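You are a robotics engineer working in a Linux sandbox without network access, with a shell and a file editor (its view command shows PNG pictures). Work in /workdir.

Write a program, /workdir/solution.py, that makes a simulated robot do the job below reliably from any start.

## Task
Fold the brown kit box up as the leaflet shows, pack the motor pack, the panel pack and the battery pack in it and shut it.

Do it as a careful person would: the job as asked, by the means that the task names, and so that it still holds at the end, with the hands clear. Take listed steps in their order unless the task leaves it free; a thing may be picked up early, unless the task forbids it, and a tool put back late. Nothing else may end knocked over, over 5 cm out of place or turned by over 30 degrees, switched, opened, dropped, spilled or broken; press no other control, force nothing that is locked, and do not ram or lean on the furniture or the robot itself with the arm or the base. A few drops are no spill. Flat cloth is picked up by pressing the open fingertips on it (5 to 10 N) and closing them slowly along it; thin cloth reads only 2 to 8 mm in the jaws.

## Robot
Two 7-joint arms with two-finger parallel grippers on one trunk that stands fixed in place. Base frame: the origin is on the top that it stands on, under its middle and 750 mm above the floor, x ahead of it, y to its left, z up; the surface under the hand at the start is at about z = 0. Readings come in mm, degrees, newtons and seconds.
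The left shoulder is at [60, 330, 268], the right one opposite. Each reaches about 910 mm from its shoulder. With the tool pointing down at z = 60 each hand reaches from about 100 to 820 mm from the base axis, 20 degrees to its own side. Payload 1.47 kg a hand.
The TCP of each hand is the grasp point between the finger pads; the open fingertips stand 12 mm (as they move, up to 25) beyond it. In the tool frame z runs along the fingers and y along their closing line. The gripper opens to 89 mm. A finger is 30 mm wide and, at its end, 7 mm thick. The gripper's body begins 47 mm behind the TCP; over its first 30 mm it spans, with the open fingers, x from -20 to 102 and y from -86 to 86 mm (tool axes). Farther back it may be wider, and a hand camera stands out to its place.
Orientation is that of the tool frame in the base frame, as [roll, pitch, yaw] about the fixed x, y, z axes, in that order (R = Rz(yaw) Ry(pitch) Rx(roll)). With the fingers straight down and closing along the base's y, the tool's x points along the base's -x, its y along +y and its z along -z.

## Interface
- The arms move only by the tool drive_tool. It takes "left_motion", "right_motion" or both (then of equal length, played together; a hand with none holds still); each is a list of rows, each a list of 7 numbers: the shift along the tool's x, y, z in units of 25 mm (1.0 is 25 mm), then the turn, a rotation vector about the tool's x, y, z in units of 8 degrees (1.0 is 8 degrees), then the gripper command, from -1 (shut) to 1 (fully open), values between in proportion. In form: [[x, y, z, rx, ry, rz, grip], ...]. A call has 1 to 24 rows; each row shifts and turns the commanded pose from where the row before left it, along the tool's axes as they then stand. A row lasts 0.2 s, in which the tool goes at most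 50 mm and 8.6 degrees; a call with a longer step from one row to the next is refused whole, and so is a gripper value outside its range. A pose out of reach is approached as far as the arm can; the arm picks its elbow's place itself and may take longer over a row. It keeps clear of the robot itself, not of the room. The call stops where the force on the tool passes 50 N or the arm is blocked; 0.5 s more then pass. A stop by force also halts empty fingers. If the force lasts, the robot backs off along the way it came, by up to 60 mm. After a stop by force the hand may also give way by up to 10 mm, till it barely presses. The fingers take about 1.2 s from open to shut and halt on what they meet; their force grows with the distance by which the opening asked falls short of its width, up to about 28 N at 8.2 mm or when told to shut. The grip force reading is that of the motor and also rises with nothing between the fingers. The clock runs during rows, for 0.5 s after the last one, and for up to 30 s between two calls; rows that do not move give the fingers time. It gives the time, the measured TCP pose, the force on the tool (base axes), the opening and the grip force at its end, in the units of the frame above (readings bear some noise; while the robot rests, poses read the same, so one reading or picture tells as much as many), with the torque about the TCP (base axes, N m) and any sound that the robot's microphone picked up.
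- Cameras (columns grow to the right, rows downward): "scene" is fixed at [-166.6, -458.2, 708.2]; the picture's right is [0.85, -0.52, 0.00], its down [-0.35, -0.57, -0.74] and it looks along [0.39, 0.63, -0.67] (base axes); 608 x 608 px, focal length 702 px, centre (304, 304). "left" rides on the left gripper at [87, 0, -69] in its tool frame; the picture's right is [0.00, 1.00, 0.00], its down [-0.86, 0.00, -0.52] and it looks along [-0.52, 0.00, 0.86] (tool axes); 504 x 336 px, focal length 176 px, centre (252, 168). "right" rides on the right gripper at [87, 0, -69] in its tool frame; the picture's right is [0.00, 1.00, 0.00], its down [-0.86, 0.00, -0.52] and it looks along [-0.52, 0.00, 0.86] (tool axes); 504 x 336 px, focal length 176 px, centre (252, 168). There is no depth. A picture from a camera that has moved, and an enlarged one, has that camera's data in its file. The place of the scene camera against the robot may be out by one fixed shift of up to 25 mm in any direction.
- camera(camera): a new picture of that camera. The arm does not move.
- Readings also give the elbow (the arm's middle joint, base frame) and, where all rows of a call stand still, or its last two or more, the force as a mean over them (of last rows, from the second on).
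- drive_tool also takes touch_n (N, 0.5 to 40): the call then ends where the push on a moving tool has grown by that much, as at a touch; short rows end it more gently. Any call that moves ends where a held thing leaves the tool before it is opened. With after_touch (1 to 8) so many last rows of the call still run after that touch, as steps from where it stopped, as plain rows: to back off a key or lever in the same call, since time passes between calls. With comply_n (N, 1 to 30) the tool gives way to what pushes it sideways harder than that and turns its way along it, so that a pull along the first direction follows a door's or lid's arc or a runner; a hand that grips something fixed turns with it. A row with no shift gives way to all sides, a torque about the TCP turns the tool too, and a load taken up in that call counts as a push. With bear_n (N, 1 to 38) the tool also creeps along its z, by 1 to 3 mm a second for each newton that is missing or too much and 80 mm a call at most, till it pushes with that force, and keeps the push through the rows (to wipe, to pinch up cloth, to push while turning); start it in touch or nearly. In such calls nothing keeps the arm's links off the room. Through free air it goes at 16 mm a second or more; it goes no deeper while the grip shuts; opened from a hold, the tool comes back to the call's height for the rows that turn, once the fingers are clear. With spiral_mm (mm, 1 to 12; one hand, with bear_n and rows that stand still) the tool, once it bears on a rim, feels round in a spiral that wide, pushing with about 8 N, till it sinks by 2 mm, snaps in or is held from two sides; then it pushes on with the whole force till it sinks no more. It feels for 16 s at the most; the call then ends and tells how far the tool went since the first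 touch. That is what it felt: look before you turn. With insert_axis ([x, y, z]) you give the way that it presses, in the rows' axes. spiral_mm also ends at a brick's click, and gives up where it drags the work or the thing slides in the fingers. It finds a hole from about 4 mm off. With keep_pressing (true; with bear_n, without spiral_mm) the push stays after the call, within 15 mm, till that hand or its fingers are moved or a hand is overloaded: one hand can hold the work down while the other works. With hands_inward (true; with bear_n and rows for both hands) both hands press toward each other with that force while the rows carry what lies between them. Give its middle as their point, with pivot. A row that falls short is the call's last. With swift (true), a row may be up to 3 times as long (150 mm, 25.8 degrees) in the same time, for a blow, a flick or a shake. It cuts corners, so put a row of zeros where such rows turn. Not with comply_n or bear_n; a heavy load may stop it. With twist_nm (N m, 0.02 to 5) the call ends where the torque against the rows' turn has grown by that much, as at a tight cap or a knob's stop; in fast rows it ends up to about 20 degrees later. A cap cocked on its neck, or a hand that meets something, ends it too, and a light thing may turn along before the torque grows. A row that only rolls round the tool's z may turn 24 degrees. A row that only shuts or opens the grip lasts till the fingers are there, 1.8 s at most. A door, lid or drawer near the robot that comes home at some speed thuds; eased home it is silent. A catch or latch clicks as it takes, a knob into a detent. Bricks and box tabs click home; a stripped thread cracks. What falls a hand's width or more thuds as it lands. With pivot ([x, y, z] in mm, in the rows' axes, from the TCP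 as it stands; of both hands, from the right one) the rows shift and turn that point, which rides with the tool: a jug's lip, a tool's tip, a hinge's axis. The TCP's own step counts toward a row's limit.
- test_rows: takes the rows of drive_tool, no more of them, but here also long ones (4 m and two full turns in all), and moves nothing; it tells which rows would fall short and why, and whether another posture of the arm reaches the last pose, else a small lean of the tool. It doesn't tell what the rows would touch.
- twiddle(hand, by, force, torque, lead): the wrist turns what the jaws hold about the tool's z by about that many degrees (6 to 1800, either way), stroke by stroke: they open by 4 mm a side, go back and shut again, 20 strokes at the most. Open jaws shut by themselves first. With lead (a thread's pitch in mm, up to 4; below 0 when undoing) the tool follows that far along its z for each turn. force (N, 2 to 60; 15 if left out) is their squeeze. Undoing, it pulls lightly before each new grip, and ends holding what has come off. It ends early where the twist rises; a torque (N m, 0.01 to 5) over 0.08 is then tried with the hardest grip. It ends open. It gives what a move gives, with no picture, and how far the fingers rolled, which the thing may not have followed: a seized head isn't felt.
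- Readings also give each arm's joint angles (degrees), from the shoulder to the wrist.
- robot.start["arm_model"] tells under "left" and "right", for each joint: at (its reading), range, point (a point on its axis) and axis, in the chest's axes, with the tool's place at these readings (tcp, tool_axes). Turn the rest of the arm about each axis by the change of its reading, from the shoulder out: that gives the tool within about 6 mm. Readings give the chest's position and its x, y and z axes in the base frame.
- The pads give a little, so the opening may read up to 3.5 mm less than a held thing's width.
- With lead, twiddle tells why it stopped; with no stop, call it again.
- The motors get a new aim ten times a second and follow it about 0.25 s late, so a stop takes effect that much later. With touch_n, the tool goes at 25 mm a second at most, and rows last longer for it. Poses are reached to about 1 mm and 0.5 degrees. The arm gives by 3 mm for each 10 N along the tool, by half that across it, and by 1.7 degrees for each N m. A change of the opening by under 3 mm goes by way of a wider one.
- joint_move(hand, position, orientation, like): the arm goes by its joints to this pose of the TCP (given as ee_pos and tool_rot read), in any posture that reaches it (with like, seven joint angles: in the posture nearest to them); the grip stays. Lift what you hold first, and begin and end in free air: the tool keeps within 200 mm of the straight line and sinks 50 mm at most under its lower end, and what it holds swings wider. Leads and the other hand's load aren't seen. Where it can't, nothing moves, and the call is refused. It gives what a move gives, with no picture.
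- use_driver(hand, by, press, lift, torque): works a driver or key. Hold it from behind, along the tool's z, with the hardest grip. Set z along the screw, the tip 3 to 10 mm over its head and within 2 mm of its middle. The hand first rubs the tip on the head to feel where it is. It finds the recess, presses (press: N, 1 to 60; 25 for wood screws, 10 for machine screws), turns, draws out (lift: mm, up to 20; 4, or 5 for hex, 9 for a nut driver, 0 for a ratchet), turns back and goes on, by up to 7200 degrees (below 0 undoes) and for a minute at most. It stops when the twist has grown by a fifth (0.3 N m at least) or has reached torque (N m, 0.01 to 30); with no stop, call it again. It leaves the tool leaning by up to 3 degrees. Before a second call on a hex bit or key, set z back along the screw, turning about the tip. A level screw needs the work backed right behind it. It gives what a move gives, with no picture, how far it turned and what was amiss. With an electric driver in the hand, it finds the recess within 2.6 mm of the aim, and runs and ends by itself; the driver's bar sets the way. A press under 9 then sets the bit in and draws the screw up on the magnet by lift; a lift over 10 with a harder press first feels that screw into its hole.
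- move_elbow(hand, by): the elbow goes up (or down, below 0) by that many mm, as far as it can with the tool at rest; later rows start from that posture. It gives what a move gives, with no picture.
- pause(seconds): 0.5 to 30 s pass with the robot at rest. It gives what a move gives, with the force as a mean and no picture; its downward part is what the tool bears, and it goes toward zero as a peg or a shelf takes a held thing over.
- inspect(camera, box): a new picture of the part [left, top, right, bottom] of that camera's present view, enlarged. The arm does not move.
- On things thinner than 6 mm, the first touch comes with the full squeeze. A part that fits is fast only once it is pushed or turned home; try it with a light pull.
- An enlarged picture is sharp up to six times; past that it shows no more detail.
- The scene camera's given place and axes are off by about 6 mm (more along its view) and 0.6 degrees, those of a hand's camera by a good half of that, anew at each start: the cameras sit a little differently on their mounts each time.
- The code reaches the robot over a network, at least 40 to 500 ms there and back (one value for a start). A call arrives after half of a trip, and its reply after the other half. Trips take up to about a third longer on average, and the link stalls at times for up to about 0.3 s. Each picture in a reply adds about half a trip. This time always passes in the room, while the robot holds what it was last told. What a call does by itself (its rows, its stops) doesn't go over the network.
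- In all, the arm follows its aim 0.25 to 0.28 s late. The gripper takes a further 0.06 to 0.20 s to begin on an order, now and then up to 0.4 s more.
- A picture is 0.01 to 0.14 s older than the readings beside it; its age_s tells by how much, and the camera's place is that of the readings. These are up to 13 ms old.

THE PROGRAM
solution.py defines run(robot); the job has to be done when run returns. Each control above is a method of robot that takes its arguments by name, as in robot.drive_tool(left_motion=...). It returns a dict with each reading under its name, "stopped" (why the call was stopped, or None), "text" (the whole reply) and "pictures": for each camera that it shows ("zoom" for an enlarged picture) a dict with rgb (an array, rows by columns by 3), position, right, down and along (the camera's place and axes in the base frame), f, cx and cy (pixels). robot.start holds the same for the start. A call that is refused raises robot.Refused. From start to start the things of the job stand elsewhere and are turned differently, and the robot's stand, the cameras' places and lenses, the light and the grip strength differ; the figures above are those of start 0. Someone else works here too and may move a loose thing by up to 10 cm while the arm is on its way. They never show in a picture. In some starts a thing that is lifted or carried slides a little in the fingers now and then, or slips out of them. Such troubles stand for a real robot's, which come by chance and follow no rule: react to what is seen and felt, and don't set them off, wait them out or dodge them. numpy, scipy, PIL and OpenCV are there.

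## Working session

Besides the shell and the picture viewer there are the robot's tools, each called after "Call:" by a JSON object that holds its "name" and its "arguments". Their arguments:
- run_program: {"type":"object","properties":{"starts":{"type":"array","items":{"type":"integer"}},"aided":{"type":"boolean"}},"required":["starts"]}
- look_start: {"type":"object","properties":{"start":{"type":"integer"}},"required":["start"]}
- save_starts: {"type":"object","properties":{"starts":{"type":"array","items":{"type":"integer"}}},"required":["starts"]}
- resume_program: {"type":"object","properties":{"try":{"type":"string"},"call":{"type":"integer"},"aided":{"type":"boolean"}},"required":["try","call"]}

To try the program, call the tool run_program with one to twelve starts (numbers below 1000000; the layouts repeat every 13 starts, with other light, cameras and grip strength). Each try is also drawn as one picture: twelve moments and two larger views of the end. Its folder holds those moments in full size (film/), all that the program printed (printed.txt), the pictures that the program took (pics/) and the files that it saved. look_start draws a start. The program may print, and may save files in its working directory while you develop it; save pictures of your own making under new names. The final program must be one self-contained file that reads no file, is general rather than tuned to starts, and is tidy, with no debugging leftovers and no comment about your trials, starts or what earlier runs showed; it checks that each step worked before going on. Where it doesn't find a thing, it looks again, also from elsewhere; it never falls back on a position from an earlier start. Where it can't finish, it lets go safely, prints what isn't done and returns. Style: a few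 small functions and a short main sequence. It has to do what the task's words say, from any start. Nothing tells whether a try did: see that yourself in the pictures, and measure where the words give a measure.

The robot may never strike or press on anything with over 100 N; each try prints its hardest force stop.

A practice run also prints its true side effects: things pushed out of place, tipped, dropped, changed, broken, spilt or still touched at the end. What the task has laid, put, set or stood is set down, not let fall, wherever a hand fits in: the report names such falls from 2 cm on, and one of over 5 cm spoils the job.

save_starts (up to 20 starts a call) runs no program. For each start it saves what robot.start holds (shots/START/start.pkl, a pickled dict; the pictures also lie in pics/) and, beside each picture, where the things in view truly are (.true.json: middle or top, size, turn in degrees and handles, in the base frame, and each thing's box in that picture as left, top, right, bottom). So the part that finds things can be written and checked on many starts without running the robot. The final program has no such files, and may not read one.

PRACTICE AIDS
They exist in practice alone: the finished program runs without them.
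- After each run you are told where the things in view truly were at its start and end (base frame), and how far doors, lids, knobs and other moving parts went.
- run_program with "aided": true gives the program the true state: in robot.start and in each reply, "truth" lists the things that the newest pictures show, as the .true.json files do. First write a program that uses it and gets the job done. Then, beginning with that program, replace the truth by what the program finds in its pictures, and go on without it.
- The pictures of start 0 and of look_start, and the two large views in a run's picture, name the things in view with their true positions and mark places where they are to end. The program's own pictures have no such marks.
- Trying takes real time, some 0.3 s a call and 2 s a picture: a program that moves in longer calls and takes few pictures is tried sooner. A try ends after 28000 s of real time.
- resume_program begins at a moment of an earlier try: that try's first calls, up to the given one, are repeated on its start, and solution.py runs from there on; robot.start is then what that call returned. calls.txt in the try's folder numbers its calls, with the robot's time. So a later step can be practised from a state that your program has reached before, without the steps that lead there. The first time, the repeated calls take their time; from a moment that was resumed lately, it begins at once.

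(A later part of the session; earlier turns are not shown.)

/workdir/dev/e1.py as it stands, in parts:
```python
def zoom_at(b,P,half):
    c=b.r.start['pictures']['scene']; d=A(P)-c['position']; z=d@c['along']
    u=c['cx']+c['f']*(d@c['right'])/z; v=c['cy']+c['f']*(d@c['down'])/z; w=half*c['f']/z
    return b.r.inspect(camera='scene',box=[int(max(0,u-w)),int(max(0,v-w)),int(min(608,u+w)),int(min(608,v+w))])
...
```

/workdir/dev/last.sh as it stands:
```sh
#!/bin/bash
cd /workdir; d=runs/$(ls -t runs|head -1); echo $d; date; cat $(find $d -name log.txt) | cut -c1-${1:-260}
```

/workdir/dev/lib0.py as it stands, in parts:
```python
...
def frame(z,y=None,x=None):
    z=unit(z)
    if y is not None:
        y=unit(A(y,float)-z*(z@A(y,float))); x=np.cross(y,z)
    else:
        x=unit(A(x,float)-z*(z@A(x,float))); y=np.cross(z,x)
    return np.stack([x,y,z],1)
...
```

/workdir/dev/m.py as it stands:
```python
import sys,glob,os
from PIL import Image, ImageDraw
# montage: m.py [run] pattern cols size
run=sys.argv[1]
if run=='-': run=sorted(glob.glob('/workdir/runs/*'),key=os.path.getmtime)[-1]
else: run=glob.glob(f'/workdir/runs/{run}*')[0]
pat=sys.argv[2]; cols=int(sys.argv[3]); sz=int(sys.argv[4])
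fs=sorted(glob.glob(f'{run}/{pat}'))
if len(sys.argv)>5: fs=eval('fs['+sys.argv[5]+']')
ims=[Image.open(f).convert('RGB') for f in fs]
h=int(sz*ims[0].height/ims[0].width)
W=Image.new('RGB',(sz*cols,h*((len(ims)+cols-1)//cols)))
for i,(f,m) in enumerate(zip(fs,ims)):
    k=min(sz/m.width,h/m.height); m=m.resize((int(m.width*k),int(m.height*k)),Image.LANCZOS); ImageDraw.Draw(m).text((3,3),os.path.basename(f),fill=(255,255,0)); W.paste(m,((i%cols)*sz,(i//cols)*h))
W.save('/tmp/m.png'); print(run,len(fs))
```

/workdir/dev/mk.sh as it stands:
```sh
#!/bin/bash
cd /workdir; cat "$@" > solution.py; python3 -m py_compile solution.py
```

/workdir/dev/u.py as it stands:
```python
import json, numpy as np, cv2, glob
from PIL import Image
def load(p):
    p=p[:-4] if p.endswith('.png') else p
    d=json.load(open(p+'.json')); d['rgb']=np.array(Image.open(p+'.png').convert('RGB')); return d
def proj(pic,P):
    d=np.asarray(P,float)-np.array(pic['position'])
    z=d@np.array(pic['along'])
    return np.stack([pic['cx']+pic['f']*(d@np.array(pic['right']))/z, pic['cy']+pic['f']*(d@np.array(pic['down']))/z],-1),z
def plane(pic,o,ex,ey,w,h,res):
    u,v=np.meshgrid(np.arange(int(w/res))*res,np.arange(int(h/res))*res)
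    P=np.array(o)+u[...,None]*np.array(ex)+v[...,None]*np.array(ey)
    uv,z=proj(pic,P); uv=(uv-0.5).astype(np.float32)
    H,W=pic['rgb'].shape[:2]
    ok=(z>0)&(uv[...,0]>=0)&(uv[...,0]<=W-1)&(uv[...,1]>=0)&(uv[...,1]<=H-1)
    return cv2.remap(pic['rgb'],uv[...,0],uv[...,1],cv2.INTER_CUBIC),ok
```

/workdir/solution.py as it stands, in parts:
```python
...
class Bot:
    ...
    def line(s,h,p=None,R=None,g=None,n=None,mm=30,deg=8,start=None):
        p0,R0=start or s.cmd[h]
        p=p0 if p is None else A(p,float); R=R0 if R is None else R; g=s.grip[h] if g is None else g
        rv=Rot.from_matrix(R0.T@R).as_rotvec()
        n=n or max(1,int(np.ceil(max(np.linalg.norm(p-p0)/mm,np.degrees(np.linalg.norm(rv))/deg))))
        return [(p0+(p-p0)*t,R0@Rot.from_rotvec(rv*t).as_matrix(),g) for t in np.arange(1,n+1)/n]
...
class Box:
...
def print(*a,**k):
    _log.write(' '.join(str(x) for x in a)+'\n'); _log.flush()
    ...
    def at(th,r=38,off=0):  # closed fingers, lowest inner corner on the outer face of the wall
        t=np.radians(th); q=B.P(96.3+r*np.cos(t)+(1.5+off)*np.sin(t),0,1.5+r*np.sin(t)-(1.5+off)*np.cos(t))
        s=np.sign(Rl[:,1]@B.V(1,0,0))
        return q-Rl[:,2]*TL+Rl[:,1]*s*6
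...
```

```bash
cd /workdir
cat > dev/kin.py <<'EOF'
import numpy as np, pickle
from scipy.spatial.transform import Rotation as Rot
S=pickle.load(open('/workdir/shots/0/start.pkl','rb'))
def rv(a,t):
    K=np.array([[0,-a[2],a[1]],[a[2],0,-a[0]],[-a[1],a[0],0]]); return np.eye(3)+np.sin(t)*K+(1-np.cos(t))*K@K
class Arm:
    def __init__(s,h):
        m=S['arm_model'][h]; s.at=np.radians(m['at']); s.rng=np.radians(m['range']); o=np.array([0,0,268.])
        s.pt=np.array(m['point'])+o; s.ax=np.array(m['axis']); s.ax/=np.linalg.norm(s.ax,axis=1)[:,None]; s.tcp=np.array(m['tcp'])+o; s.R0=np.array(m['tool_axes']).T
    def fk(s,q):
        R=np.eye(3); t=np.zeros(3); P=[];Ax=[]
        for i in range(7):
            P.append(R@s.pt[i]+t); Ax.append(R@s.ax[i])
            r=rv(s.ax[i],q[i]-s.at[i]); t=t+R@(s.pt[i]-r@s.pt[i]); R=R@r
        return R@s.tcp+t,R@s.R0,np.array(P),np.array(Ax)
    def ik(s,p,R,q0,it=80):
        q=np.array(q0,float)
        for k in range(it):
            x,Q,P,Ax=s.fk(q); e=np.r_[(p-x)/300,Rot.from_matrix(R@Q.T).as_rotvec()]
            if np.linalg.norm(e)<1e-3: return q
            J=np.r_[np.cross(Ax,x-P).T/300,Ax.T]
            d=J.T@np.linalg.solve(J@J.T+1e-3*np.eye(6),e); d*=min(1,0.4/np.abs(d).max())
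            q=np.clip(q+d,s.rng[:,0],s.rng[:,1])
        return None
EOF
cat > /tmp/a.py <<'EOF'
import sys; sys.path.insert(0,'/workdir/dev')
from kin import *
np.set_printoptions(precision=0,suppress=True,linewidth=200)
a=Arm('left')
for q in ([-24.9,-77.4,50.9,160.4,48.1,93.2,75.2],[0,0,0,181,0,0,0],[0,0,0,170,0,0,0],[0,0,0,160,0,0,0],[0,0,0,0,0,0,0],[0,0,0,90,0,0,0]):
    x,R,P,Ax=a.fk(np.radians(q)); print(q,x,'elbow',P[3],'wrist',P[4],'d',np.linalg.norm(P[4]-P[0]).round(),R[:,2])
from u import *
import pickle
out=[]
for i in (0,1,2,3,4,5,6,7,8,9,10,11,12):
    pic=pickle.load(open(f'/workdir/shots/{i}/start.pkl','rb'))['pictures']['scene']
    im,ok=plane(pic,[560,700,0],[0,-1,0],[-1,0,0],1400,800,3.0); im=im*ok[...,None]; im=im.astype(np.uint8).copy()
    for x in range(-200,501,100): cv2.line(im,(0,int((560-x)/3)),(8,int((560-x)/3)),(255,255,0),1); cv2.putText(im,str(x),(9,int((560-x)/3)+4),0,0.35,(255,255,0))
    for y in (330,0,-330): cv2.circle(im,(int((700-y)/3),int((560-(60 if y else 0))/3)),21 if y else 17,(255,0,0),1)
    cv2.putText(im,str(i),(430,20),0,0.6,(255,0,255),2); out.append(im)
out+= [out[0]*0]*2
Image.fromarray(np.vstack([np.hstack(out[i:i+3]) for i in range(0,15,3)])).save('/tmp/m.png')
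EOF
python3 /tmp/a.py
```

```text
[-24.9, -77.4, 50.9, 160.4, 48.1, 93.2, 75.2] [232. 192. 165.] elbow [-176.  176.  364.] wrist [172. 176. 415.] d 240.0 [-0.  0. -1.]
[0, 0, 0, 181, 0, 0, 0] [256. 330. -31.] elbow [113. 330. 561.] wrist [184. 330. 217.] d 134.0 [-0. -0. -1.]
[0, 0, 0, 170, 0, 0, 0] [366. 330.   7.] elbow [113. 330. 561.] wrist [248. 330. 237.] d 191.0 [ 0. -0. -1.]
[0, 0, 0, 160, 0, 0, 0] [458. 330.  60.] elbow [113. 330. 561.] wrist [302. 330. 266.] d 242.0 [ 0. -0. -1.]
[0, 0, 0, 0, 0, 0, 0] [ -41.  330. 1150.] elbow [113. 330. 561.] wrist [ 35. 330. 904.] d 636.0 [0. 0. 1.]
[0, 0, 0, 90, 0, 0, 0] [702. 330. 715.] elbow [113. 330. 561.] wrist [455. 330. 639.] d 542.0 [ 1.  0. -0.]
```

View /tmp/m.png

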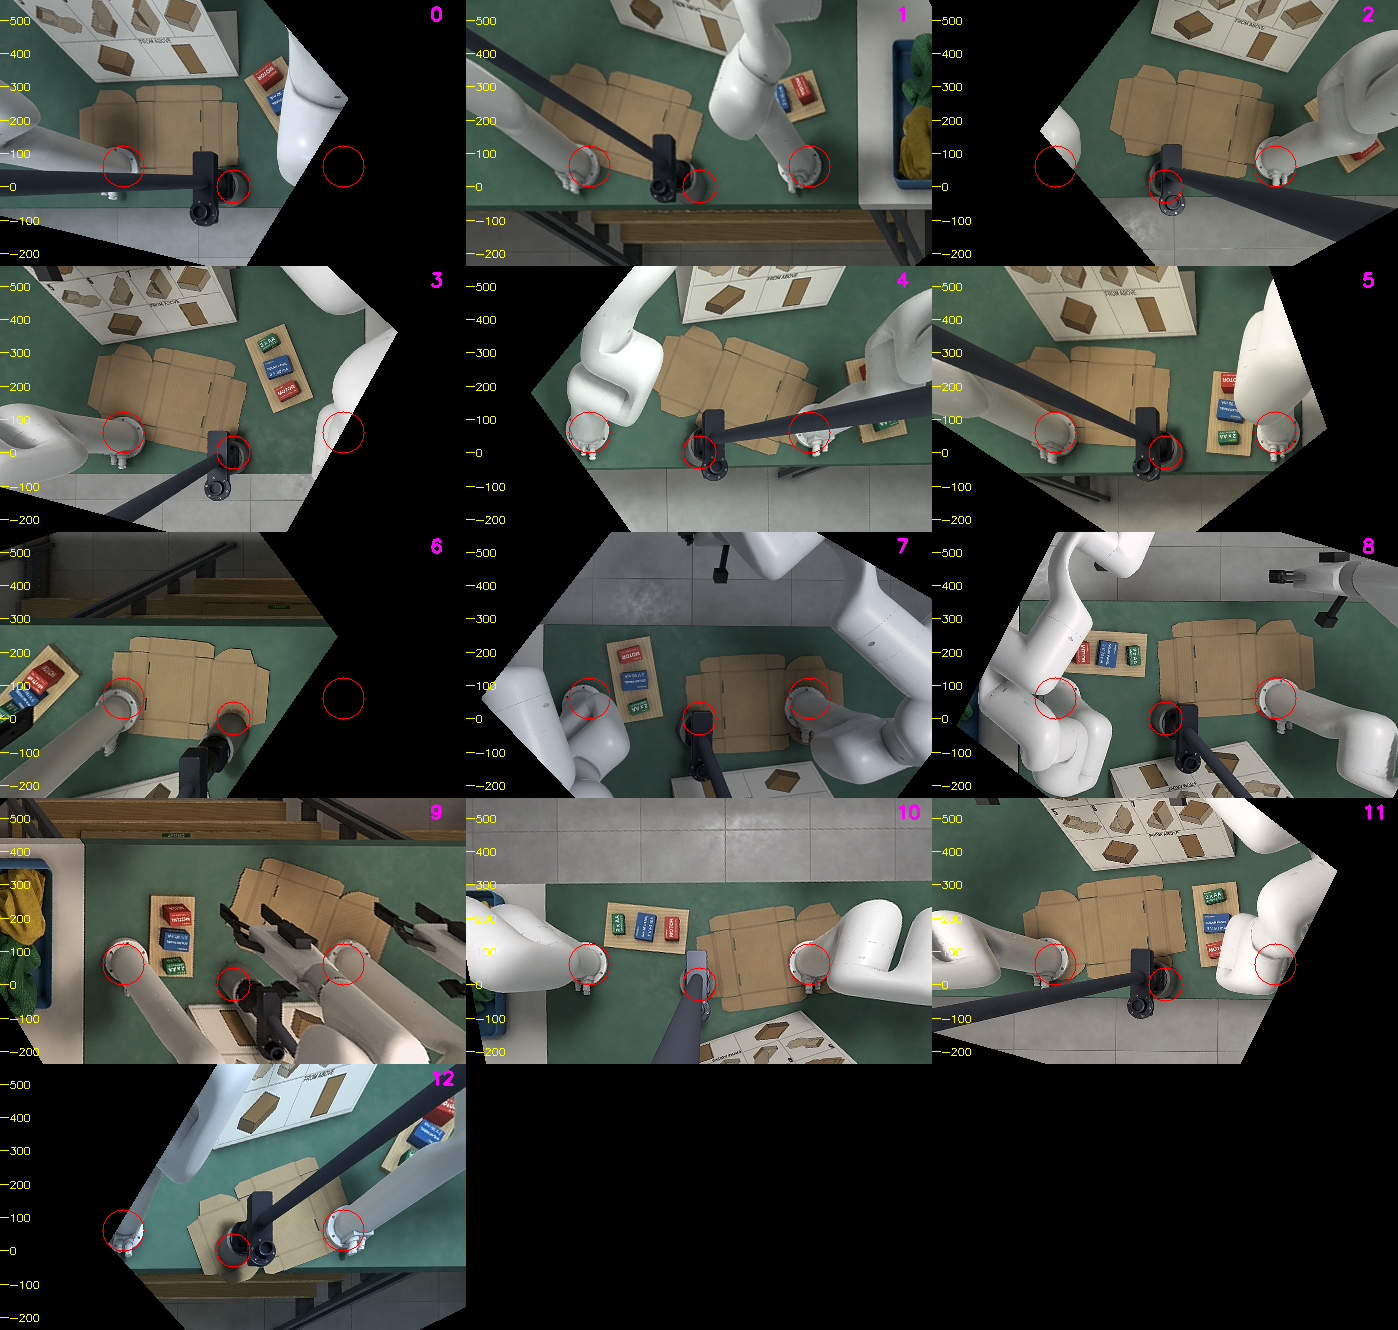

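```bash
cd /workdir
cat > dev/rig.py <<'EOF'
import numpy as np
from scipy.spatial.transform import Rotation

X, Y, Z = np.eye(3)
WIDE = 89.0                      # the jaws' full opening


class Failed(Exception):
    """A step did not work and cannot be put right."""


def vec(*v):
    return np.array(v, float)


def unit(v):
    return np.asarray(v, float) / np.linalg.norm(v)


def turn(axis, degrees):
    return Rotation.from_rotvec(unit(axis) * np.radians(degrees)).as_matrix()


def sin(degrees):
    return np.sin(np.radians(degrees))


def cos(degrees):
    return np.cos(np.radians(degrees))


def tool(camera_side, lean_x=0, lean_y=0, spin=0):
    """Tool axes: fingers down, the wrist leaning toward +x and +y by these angles."""
    z = -unit([np.tan(np.radians(lean_x)), np.tan(np.radians(lean_y)), 1])
    x = turn(Z, spin) @ camera_side
    x = unit(x - z * (x @ z))
    return np.stack([x, np.cross(z, x), z], 1)


def tip_length(opening):
    """How far the fingertips stand beyond the TCP; they swing on 55 mm links."""
    return np.sqrt(55 ** 2 - (opening / 2 - 9) ** 2) - 29.9


def at_tip(point, axes, opening, side=None, out=0.0):
    """The pose that puts the middle between the fingertips on a point; with side, the
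    inner edge of the fingertip on that side (or the place `out` mm behind that edge)."""
    tcp = point - axes[:, 2] * tip_length(opening)
    if side is not None:
        tcp = tcp - axes[:, 1] * np.sign(axes[:, 1] @ side) * (opening / 2 + out)
    return tcp, axes, opening


def between(a, b, step=40.0, rows=1):
    """Evenly spaced poses from a (left out) to b, each within a row's limits."""
    swing = Rotation.from_matrix(a[1].T @ b[1]).as_rotvec()
    n = int(max(rows, np.ceil(np.linalg.norm(b[0] - a[0]) / step), np.ceil(np.degrees(np.linalg.norm(swing)) / 8.4)))
    return [(a[0] + (b[0] - a[0]) * t, a[1] @ Rotation.from_rotvec(swing * t).as_matrix(), b[2])
            for t in np.arange(1, n + 1) / n]


def shifted(pose, by, opening=None):
    return pose[0] + by, pose[1], pose[2] if opening is None else opening


class Frame:
    """A frame on the table; y may be mirrored."""

    def __init__(self, x=0.0, y=0.0, yaw=0.0, mirror=1):
        self.origin, self.yaw, self.mirror = vec(x, y, 0), yaw, mirror
        self.flip = np.diag([1.0, mirror, 1.0])
        self.axes = turn(Z, yaw) @ self.flip

    def out(self, pose):
        return self.origin + self.axes @ pose[0], self.axes @ pose[1] @ self.flip, pose[2]

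    def into(self, pose):
        return self.axes.T @ (pose[0] - self.origin), self.axes.T @ pose[1] @ self.flip, pose[2]


class Rig:
    """The two arms. Poses are (TCP, tool axes, opening) in self.frame."""

    def __init__(self, robot):
        self.robot, self.reply, self.frame = robot, robot.start, Frame()
        self.side = {'N': 'left', 'F': 'right'}
        self.aim = {side: self.read(side) for side in ('left', 'right')}

    def read(self, side):
        axes = Rotation.from_euler('xyz', self.reply[side + '_tool_rot'], degrees=True).as_matrix()
        return vec(*self.reply[side + '_ee_pos']), axes, self.reply[side + '_opening']

    def pose(self, hand):
        return self.frame.into(self.read(self.side[hand]))

    def goal(self, hand):
        return self.frame.into(self.aim[self.side[hand]])

    def force(self, hand):
        return self.frame.axes.T @ vec(*self.reply[self.side[hand] + '_contact_force'])

    def rows(self, side, path):
        rows, (p, r, _) = [], self.aim[side]
        for q, s, opening in path:
            swing = np.degrees(Rotation.from_matrix(r.T @ s).as_rotvec())
            grip = np.clip(2 * opening / WIDE - 1, -1, 1)
            rows.append([float(v) for v in (*(r.T @ (q - p) / 25), *(swing / 8), grip)])
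            p, r = q, s
        return rows

    def move(self, step=40.0, options=None, **routes):
        """Takes each named hand through its poses; two hands keep in step. False if stopped."""
        here = {hand: self.goal(hand) for hand in routes}
        paths = {self.side[hand]: [] for hand in routes}
        for i in range(max(map(len, routes.values()))):
            there = {hand: route[min(i, len(route) - 1)] for hand, route in routes.items()}
            n = max(len(between(here[hand], there[hand], step)) for hand in routes)
            for hand in routes:
                paths[self.side[hand]] += map(self.frame.out, between(here[hand], there[hand], step, n))
            here = there
        for i in range(0, max(map(len, paths.values())), 24):
            motions = {side + '_motion': self.rows(side, path[i:i + 24]) for side, path in paths.items()}
            self.reply = self.robot.drive_tool(**motions, **(options or {}))
            for side, path in paths.items():
                self.aim[side] = path[i:i + 24][-1]
                if self.reply['stopped'] or options:
                    self.aim[side] = self.read(side)[:2] + self.aim[side][2:]
            if self.reply['stopped']:
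                return False
        return True

    def swing(self, hand, pose, like=None):
        """Goes by the joints, in the posture nearest to `like`."""
        side = self.side[hand]
        p, r, _ = self.frame.out(pose)
        self.reply = self.robot.joint_move(
            hand=side, position=p.tolist(), orientation=Rotation.from_matrix(r).as_euler('xyz', degrees=True).tolist(),
            **({'like': list(like)} if like else {}))
        self.aim[side] = p, r, self.aim[side][2]
EOF
cat > dev/dbg.py <<'EOF'
np.set_printoptions(precision=1, suppress=True, linewidth=220)
_log=open('log.txt','w')
def log(*a):
    _log.write(' '.join(str(x) for x in a)+'\n'); _log.flush()
_seen={}
def truth(rig):
    T={t['name'].replace('brown kit box ',''):t for t in rig.reply.get('truth',[])}; return T
def angles(rig):
    T=truth(rig); m=rig.frame.mirror
    up=m*np.sign(cos(T['brown kit box']['yaw']))*m if 'brown kit box' in T else 1
    def nm(n):
        w=n.split()
        if w[0] in('left','right'): w[0]='far' if (w[0]=='right')==(m>0) else 'near'
        return ''.join(x[0] for x in w) if len(w)>1 else n
    s=' '.join(f"{nm(n)}={t['now']:.0f}" for n,t in sorted(T.items()) if 'now' in t and abs(t['now'])>1.5)
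    if 'brown kit box' in T:
        t=T['brown kit box']; c=rig.frame.axes.T@(vec(*t['centre'])-rig.frame.origin); dy=(t['yaw']-rig.frame.yaw-(180 if m<0 else 0)+180)%360-180
        s+=f" box{np.round(c).astype(int)} {dy*m:.0f} t{t['tilt']}"
    return s
def st(rig,tag,hands='NF',j=False):
    s=''
    for h in hands:
        p=rig.pose(h); s+=f" {h}{p[0]} e{p[0]-rig.goal(h)[0]} F{rig.force(h)} o{p[2]:.0f}"
        if j: s+=f" j{np.round(rig.reply[rig.side[h]+'_joint angles']).astype(int)}"
    log(tag,f"{rig.reply['time']:.0f}s",s,angles(rig))
_mv=Rig.move
def _move(self,*a,**k):
    ok=_mv(self,*a,**k)
    for l in self.reply['text'].split('\n'):
        if not l.startswith(('time','left_','right_','chest','left joints','right joints')): log('   !',l[:230])
    return ok
Rig.move=_move
def true_frame(rig):
    T=truth(rig); t=T['brown kit box']; m=1 if cos(t['yaw'])>0 else -1
    rig.frame=Frame(t['centre'][0],t['centre'][1],t['yaw']-(180 if m<0 else 0),m)
    rig.side={'N':'left','F':'right'} if m>0 else {'N':'right','F':'left'}
def shot(rig,cam):
    rig.reply=rig.robot.camera(camera=rig.side.get(cam,cam))
def zoom(rig,p,half,scene):
    c=scene; d=rig.frame.out((vec(*p),np.eye(3),0))[0]-c['position']; z=d@c['along']
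    u=c['cx']+c['f']*(d@c['right'])/z; v=c['cy']+c['f']*(d@c['down'])/z; w=half*c['f']/z
    rig.reply=rig.robot.inspect(camera='scene',box=[int(max(0,u-w)),int(max(0,v-w)),int(min(608,u+w)),int(min(608,v+w))])
EOF
cat > /tmp/a.py <<'EOF'
import sys; sys.path.insert(0,'/workdir/dev')
from kin import *
from rig import *
np.set_printoptions(precision=0,suppress=True,linewidth=200)
rng=np.random.default_rng(0)
def sols(h,pose,n=60):
    a=Arm(h); out=[]
    for k in range(n):
        q=a.ik(pose[0],pose[1],np.radians([rng.uniform(-60,170),rng.uniform(-70,30),rng.uniform(-90,90),rng.uniform(120,175),rng.uniform(-90,90),rng.uniform(0,100),rng.uniform(-170,170)]))
        if q is None: continue
        x,R,P,Ax=a.fk(q); m=np.degrees(np.minimum(q-a.rng[:,0],a.rng[:,1]-q))
        if P[3][2]>420 and m.min()>2: out.append((np.degrees(q),P[3],P[4]))
    out.sort(key=lambda o:o[0][6])
    for o in out[::max(1,len(out)//8)]: print('  ',*o)
if __name__=='__main__':
  print('N near side'); sols('left',at_tip(vec(10,100,0),tool(Y,-5),45,-X))
  print('N near side high'); sols('left',at_tip(vec(10,120,150),tool(Y,-5),45,-X))
  print('F far side'); sols('right',at_tip(vec(300,100,0),tool(Y,5),45,X))
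EOF
cp /tmp/a.py dev/sols.py; python3 /tmp/a.py
```

```text
N near side
   [  86.  -18.   17.  176.    1.   22. -168.] [ 42. 372. 562.] [ 24. 174. 273.]
   [  93.  -18.    8.  176.   -7.   23. -163.] [ 55. 369. 563.] [ 31. 173. 273.]
   [ 103.  -17.   -6.  176.  -17.   23. -157.] [ 73. 366. 563.] [ 39. 170. 274.]
   [ 131.  -20.  -41.  174.  -41.   28. -141.] [129. 357. 556.] [ 57. 159. 275.]
   [ 139.  -23.  -52.  173.  -49.   31. -136.] [152. 354. 550.] [ 62. 154. 276.]
   [ 163.  -56.  -81.  169.  -77.   63. -118.] [303. 349. 439.] [ 76. 136. 277.]
   [ 41. -50.  82. 170.  69.  49. 147.] [-140.  437.  461.] [-32. 164. 268.]
   [ 56. -27.  61. 174.  42.  29. 165.] [-39. 394. 541.] [-11. 173. 269.]
   [ 61. -24.  53. 174.  34.  26. 170.] [-20. 388. 549.] [ -4. 175. 270.]
N near side high
   [  94.  -55.    9.  167.    2.   68. -172.] [ 65. 539. 480.] [ 19. 195. 422.]
   [  97.  -54.    5.  167.   -1.   68. -169.] [ 82. 536. 482.] [ 23. 195. 422.]
   [ 118.  -55.  -14.  166.  -17.   71. -154.] [172. 510. 477.] [ 42. 188. 424.]
   [ 125.  -57.  -20.  166.  -22.   73. -149.] [200. 498. 470.] [ 48. 185. 425.]
   [ 131.  -59.  -25.  165.  -27.   75. -144.] [226. 485. 460.] [ 53. 182. 425.]
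   [ 135.  -60.  -28.  165.  -30.   77. -142.] [241. 476. 453.] [ 56. 179. 425.]
   [ 138.  -62.  -31.  165.  -32.   79. -139.] [255. 468. 446.] [ 58. 177. 426.]
   [ 64. -65.  36. 165.  28.  76. 164.] [-78. 538. 431.] [-13. 193. 419.]
   [ 66. -63.  34. 165.  26.  75. 166.] [-64. 540. 438.] [-10. 194. 420.]
F far side
   [-68. -37. 126. 120.  48.  49. -62.] [  21. -126.  482.] [235.  64. 277.]
   [106.  33. -46. 121.  41.  45. -58.] [  43. -137.  494.] [237.  59. 277.]
   [ 93.  27. -32. 122.  29.  40. -50.] [  78. -155.  508.] [243.  51. 276.]
   [ 79.  24. -17. 123.  19.  38. -42.] [ 108. -171.  515.] [250.  44. 276.]
   [ 63.  23.  -1. 123.   8.  36. -35.] [ 135. -185.  517.] [258.  38. 275.]
   [ 49.  24.  13. 123.  -1.  36. -28.] [ 160. -199.  516.] [266.  33. 274.]
   [ 32.  26.  29. 123. -14.  37. -19.] [ 191. -217.  510.] [276.  28. 273.]
   [ 22.  30.  40. 123. -23.  39. -13.] [ 215. -231.  502.] [285.  26. 273.]
   [ 15.  34.  48. 122. -32.  41.  -7.] [ 237. -244.  492.] [292.  24. 272.]
```

```bash
cd /workdir && ls -la . dev && cat dev/rig.py dev/dbg.py dev/mk.sh dev/last.sh
```

```text
.:
total 44
drwxr-xr-x  8 agent agent 4096 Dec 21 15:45 .
drwxr-xr-x 22 root  root  4096 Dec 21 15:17 ..
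drwxr-xr-x  2 agent agent 4096 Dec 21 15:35 __pycache__
drwxr-xr-x  2 agent agent 4096 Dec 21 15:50 dev
drwxr-xr-x  2 agent agent 4096 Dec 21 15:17 pics
drwxr-xr-x 10 agent agent 4096 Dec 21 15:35 runs
drwxr-xr-x 15 agent agent 4096 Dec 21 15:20 shots
-rw-r--r--  1 agent agent 5772 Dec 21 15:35 solution.py
drwxr-xr-x  3 agent agent 4096 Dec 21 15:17 start0

dev:
total 60
drwxr-xr-x 2 agent agent 4096 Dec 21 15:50 .
drwxr-xr-x 8 agent agent 4096 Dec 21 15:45 ..
-rw-r--r-- 1 agent agent 2159 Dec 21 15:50 dbg.py
-rw-r--r-- 1 agent agent 1019 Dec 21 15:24 e1.py
-rw-r--r-- 1 agent agent 1335 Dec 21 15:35 e2.py
-rw-r--r-- 1 agent agent 1267 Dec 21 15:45 kin.py
-rwxr-xr-x 1 agent agent  119 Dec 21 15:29 last.sh
-rw-r--r-- 1 agent agent 4437 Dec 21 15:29 lib0.py
-rw-r--r-- 1 agent agent  803 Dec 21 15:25 m.py
-rwxr-xr-x 1 agent agent   83 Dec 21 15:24 mk.sh
-rw-r--r-- 1 agent agent 5428 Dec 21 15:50 rig.py
-rw-r--r-- 1 agent agent  962 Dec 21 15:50 sols.py
-rw-r--r-- 1 agent agent  840 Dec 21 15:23 u.py
import numpy as np
from scipy.spatial.transform import Rotation

X, Y, Z = np.eye(3)
WIDE = 89.0                      # the jaws' full opening


class Failed(Exception):
    """A step did not work and cannot be put right."""


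def vec(*v):
    return np.array(v, float)


def unit(v):
    return np.asarray(v, float) / np.linalg.norm(v)


def turn(axis, degrees):
    return Rotation.from_rotvec(unit(axis) * np.radians(degrees)).as_matrix()


def sin(degrees):
    return np.sin(np.radians(degrees))


def cos(degrees):
    return np.cos(np.radians(degrees))


def tool(camera_side, lean_x=0, lean_y=0, spin=0):
    """Tool axes: fingers down, the wrist leaning toward +x and +y by these angles."""
    z = -unit([np.tan(np.radians(lean_x)), np.tan(np.radians(lean_y)), 1])
    x = turn(Z, spin) @ camera_side
    x = unit(x - z * (x @ z))
    return np.stack([x, np.cross(z, x), z], 1)


def tip_length(opening):
    """How far the fingertips stand beyond the TCP; they swing on 55 mm links."""
    return np.sqrt(55 ** 2 - (opening / 2 - 9) ** 2) - 29.9


def at_tip(point, axes, opening, side=None, out=0.0):
    """The pose that puts the middle between the fingertips on a point; with side, the
    inner edge of the fingertip on that side (or the place `out` mm behind that edge)."""
    tcp = point - axes[:, 2] * tip_length(opening)
    if side is not None:
        tcp = tcp - axes[:, 1] * np.sign(axes[:, 1] @ side) * (opening / 2 + out)
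    return tcp, axes, opening


def between(a, b, step=40.0, rows=1):
    """Evenly spaced poses from a (left out) to b, each within a row's limits."""
    swing = Rotation.from_matrix(a[1].T @ b[1]).as_rotvec()
    n = int(max(rows, np.ceil(np.linalg.norm(b[0] - a[0]) / step), np.ceil(np.degrees(np.linalg.norm(swing)) / 8.4)))
    return [(a[0] + (b[0] - a[0]) * t, a[1] @ Rotation.from_rotvec(swing * t).as_matrix(), b[2])
            for t in np.arange(1, n + 1) / n]


def shifted(pose, by, opening=None):
    return pose[0] + by, pose[1], pose[2] if opening is None else opening


class Frame:
    """A frame on the table; y may be mirrored."""

    def __init__(self, x=0.0, y=0.0, yaw=0.0, mirror=1):
        self.origin, self.yaw, self.mirror = vec(x, y, 0), yaw, mirror
        self.flip = np.diag([1.0, mirror, 1.0])
        self.axes = turn(Z, yaw) @ self.flip

    def out(self, pose):
        return self.origin + self.axes @ pose[0], self.axes @ pose[1] @ self.flip, pose[2]

    def into(self, pose):
        return self.axes.T @ (pose[0] - self.origin), self.axes.T @ pose[1] @ self.flip, pose[2]


class Rig:
    """The two arms. Poses are (TCP, tool axes, opening) in self.frame."""

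    def __init__(self, robot):
        self.robot, self.reply, self.frame = robot, robot.start, Frame()
        self.side = {'N': 'left', 'F': 'right'}
        self.aim = {side: self.read(side) for side in ('left', 'right')}

    def read(self, side):
        axes = Rotation.from_euler('xyz', self.reply[side + '_tool_rot'], degrees=True).as_matrix()
        return vec(*self.reply[side + '_ee_pos']), axes, self.reply[side + '_opening']

    def pose(self, hand):
        return self.frame.into(self.read(self.side[hand]))

    def goal(self, hand):
        return self.frame.into(self.aim[self.side[hand]])

    def force(self, hand):
        return self.frame.axes.T @ vec(*self.reply[self.side[hand] + '_contact_force'])

    def rows(self, side, path):
        rows, (p, r, _) = [], self.aim[side]
        for q, s, opening in path:
            swing = np.degrees(Rotation.from_matrix(r.T @ s).as_rotvec())
            grip = np.clip(2 * opening / WIDE - 1, -1, 1)
            rows.append([float(v) for v in (*(r.T @ (q - p) / 25), *(swing / 8), grip)])
            p, r = q, s
        return rows

    def move(self, step=40.0, options=None, **routes):
        """Takes each named hand through its poses; two hands keep in step. False if stopped."""
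        here = {hand: self.goal(hand) for hand in routes}
        paths = {self.side[hand]: [] for hand in routes}
        for i in range(max(map(len, routes.values()))):
            there = {hand: route[min(i, len(route) - 1)] for hand, route in routes.items()}
            n = max(len(between(here[hand], there[hand], step)) for hand in routes)
            for hand in routes:
                paths[self.side[hand]] += map(self.frame.out, between(here[hand], there[hand], step, n))
            here = there
        for i in range(0, max(map(len, paths.values())), 24):
            motions = {side + '_motion': self.rows(side, path[i:i + 24]) for side, path in paths.items()}
            self.reply = self.robot.drive_tool(**motions, **(options or {}))
            for side, path in paths.items():
                self.aim[side] = path[i:i + 24][-1]
                if self.reply['stopped'] or options:
                    self.aim[side] = self.read(side)[:2] + self.aim[side][2:]
            if self.reply['stopped']:
                return False
        return True

    def swing(self, hand, pose, like=None):
        """Goes by the joints, in the posture nearest to `like`."""
        side = self.side[hand]
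        p, r, _ = self.frame.out(pose)
        self.reply = self.robot.joint_move(
            hand=side, position=p.tolist(), orientation=Rotation.from_matrix(r).as_euler('xyz', degrees=True).tolist(),
            **({'like': list(like)} if like else {}))
        self.aim[side] = p, r, self.aim[side][2]
np.set_printoptions(precision=1, suppress=True, linewidth=220)
_log=open('log.txt','w')
def log(*a):
    _log.write(' '.join(str(x) for x in a)+'\n'); _log.flush()
_seen={}
def truth(rig):
    T={t['name'].replace('brown kit box ',''):t for t in rig.reply.get('truth',[])}; return T
def angles(rig):
    T=truth(rig); m=rig.frame.mirror
    up=m*np.sign(cos(T['brown kit box']['yaw']))*m if 'brown kit box' in T else 1
    def nm(n):
        w=n.split()
        if w[0] in('left','right'): w[0]='far' if (w[0]=='right')==(m>0) else 'near'
        return ''.join(x[0] for x in w) if len(w)>1 else n
    s=' '.join(f"{nm(n)}={t['now']:.0f}" for n,t in sorted(T.items()) if 'now' in t and abs(t['now'])>1.5)
    if 'brown kit box' in T:
        t=T['brown kit box']; c=rig.frame.axes.T@(vec(*t['centre'])-rig.frame.origin); dy=(t['yaw']-rig.frame.yaw-(180 if m<0 else 0)+180)%360-180
        s+=f" box{np.round(c).astype(int)} {dy*m:.0f} t{t['tilt']}"
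    return s
def st(rig,tag,hands='NF',j=False):
    s=''
    for h in hands:
        p=rig.pose(h); s+=f" {h}{p[0]} e{p[0]-rig.goal(h)[0]} F{rig.force(h)} o{p[2]:.0f}"
        if j: s+=f" j{np.round(rig.reply[rig.side[h]+'_joint angles']).astype(int)}"
    log(tag,f"{rig.reply['time']:.0f}s",s,angles(rig))
_mv=Rig.move
def _move(self,*a,**k):
    ok=_mv(self,*a,**k)
    for l in self.reply['text'].split('\n'):
        if not l.startswith(('time','left_','right_','chest','left joints','right joints')): log('   !',l[:230])
    return ok
Rig.move=_move
def true_frame(rig):
    T=truth(rig); t=T['brown kit box']; m=1 if cos(t['yaw'])>0 else -1
    rig.frame=Frame(t['centre'][0],t['centre'][1],t['yaw']-(180 if m<0 else 0),m)
    rig.side={'N':'left','F':'right'} if m>0 else {'N':'right','F':'left'}
def shot(rig,cam):
    rig.reply=rig.robot.camera(camera=rig.side.get(cam,cam))
def zoom(rig,p,half,scene):
    c=scene; d=rig.frame.out((vec(*p),np.eye(3),0))[0]-c['position']; z=d@c['along']
    u=c['cx']+c['f']*(d@c['right'])/z; v=c['cy']+c['f']*(d@c['down'])/z; w=half*c['f']/z
    rig.reply=rig.robot.inspect(camera='scene',box=[int(max(0,u-w)),int(max(0,v-w)),int(min(608,u+w)),int(min(608,v+w))])
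#!/bin/bash
cd /workdir; cat "$@" > solution.py; python3 -m py_compile solution.py
#!/bin/bash
cd /workdir; d=runs/$(ls -t runs|head -1); echo $d; date; cat $(find $d -name log.txt) | cut -c1-${1:-260}
```

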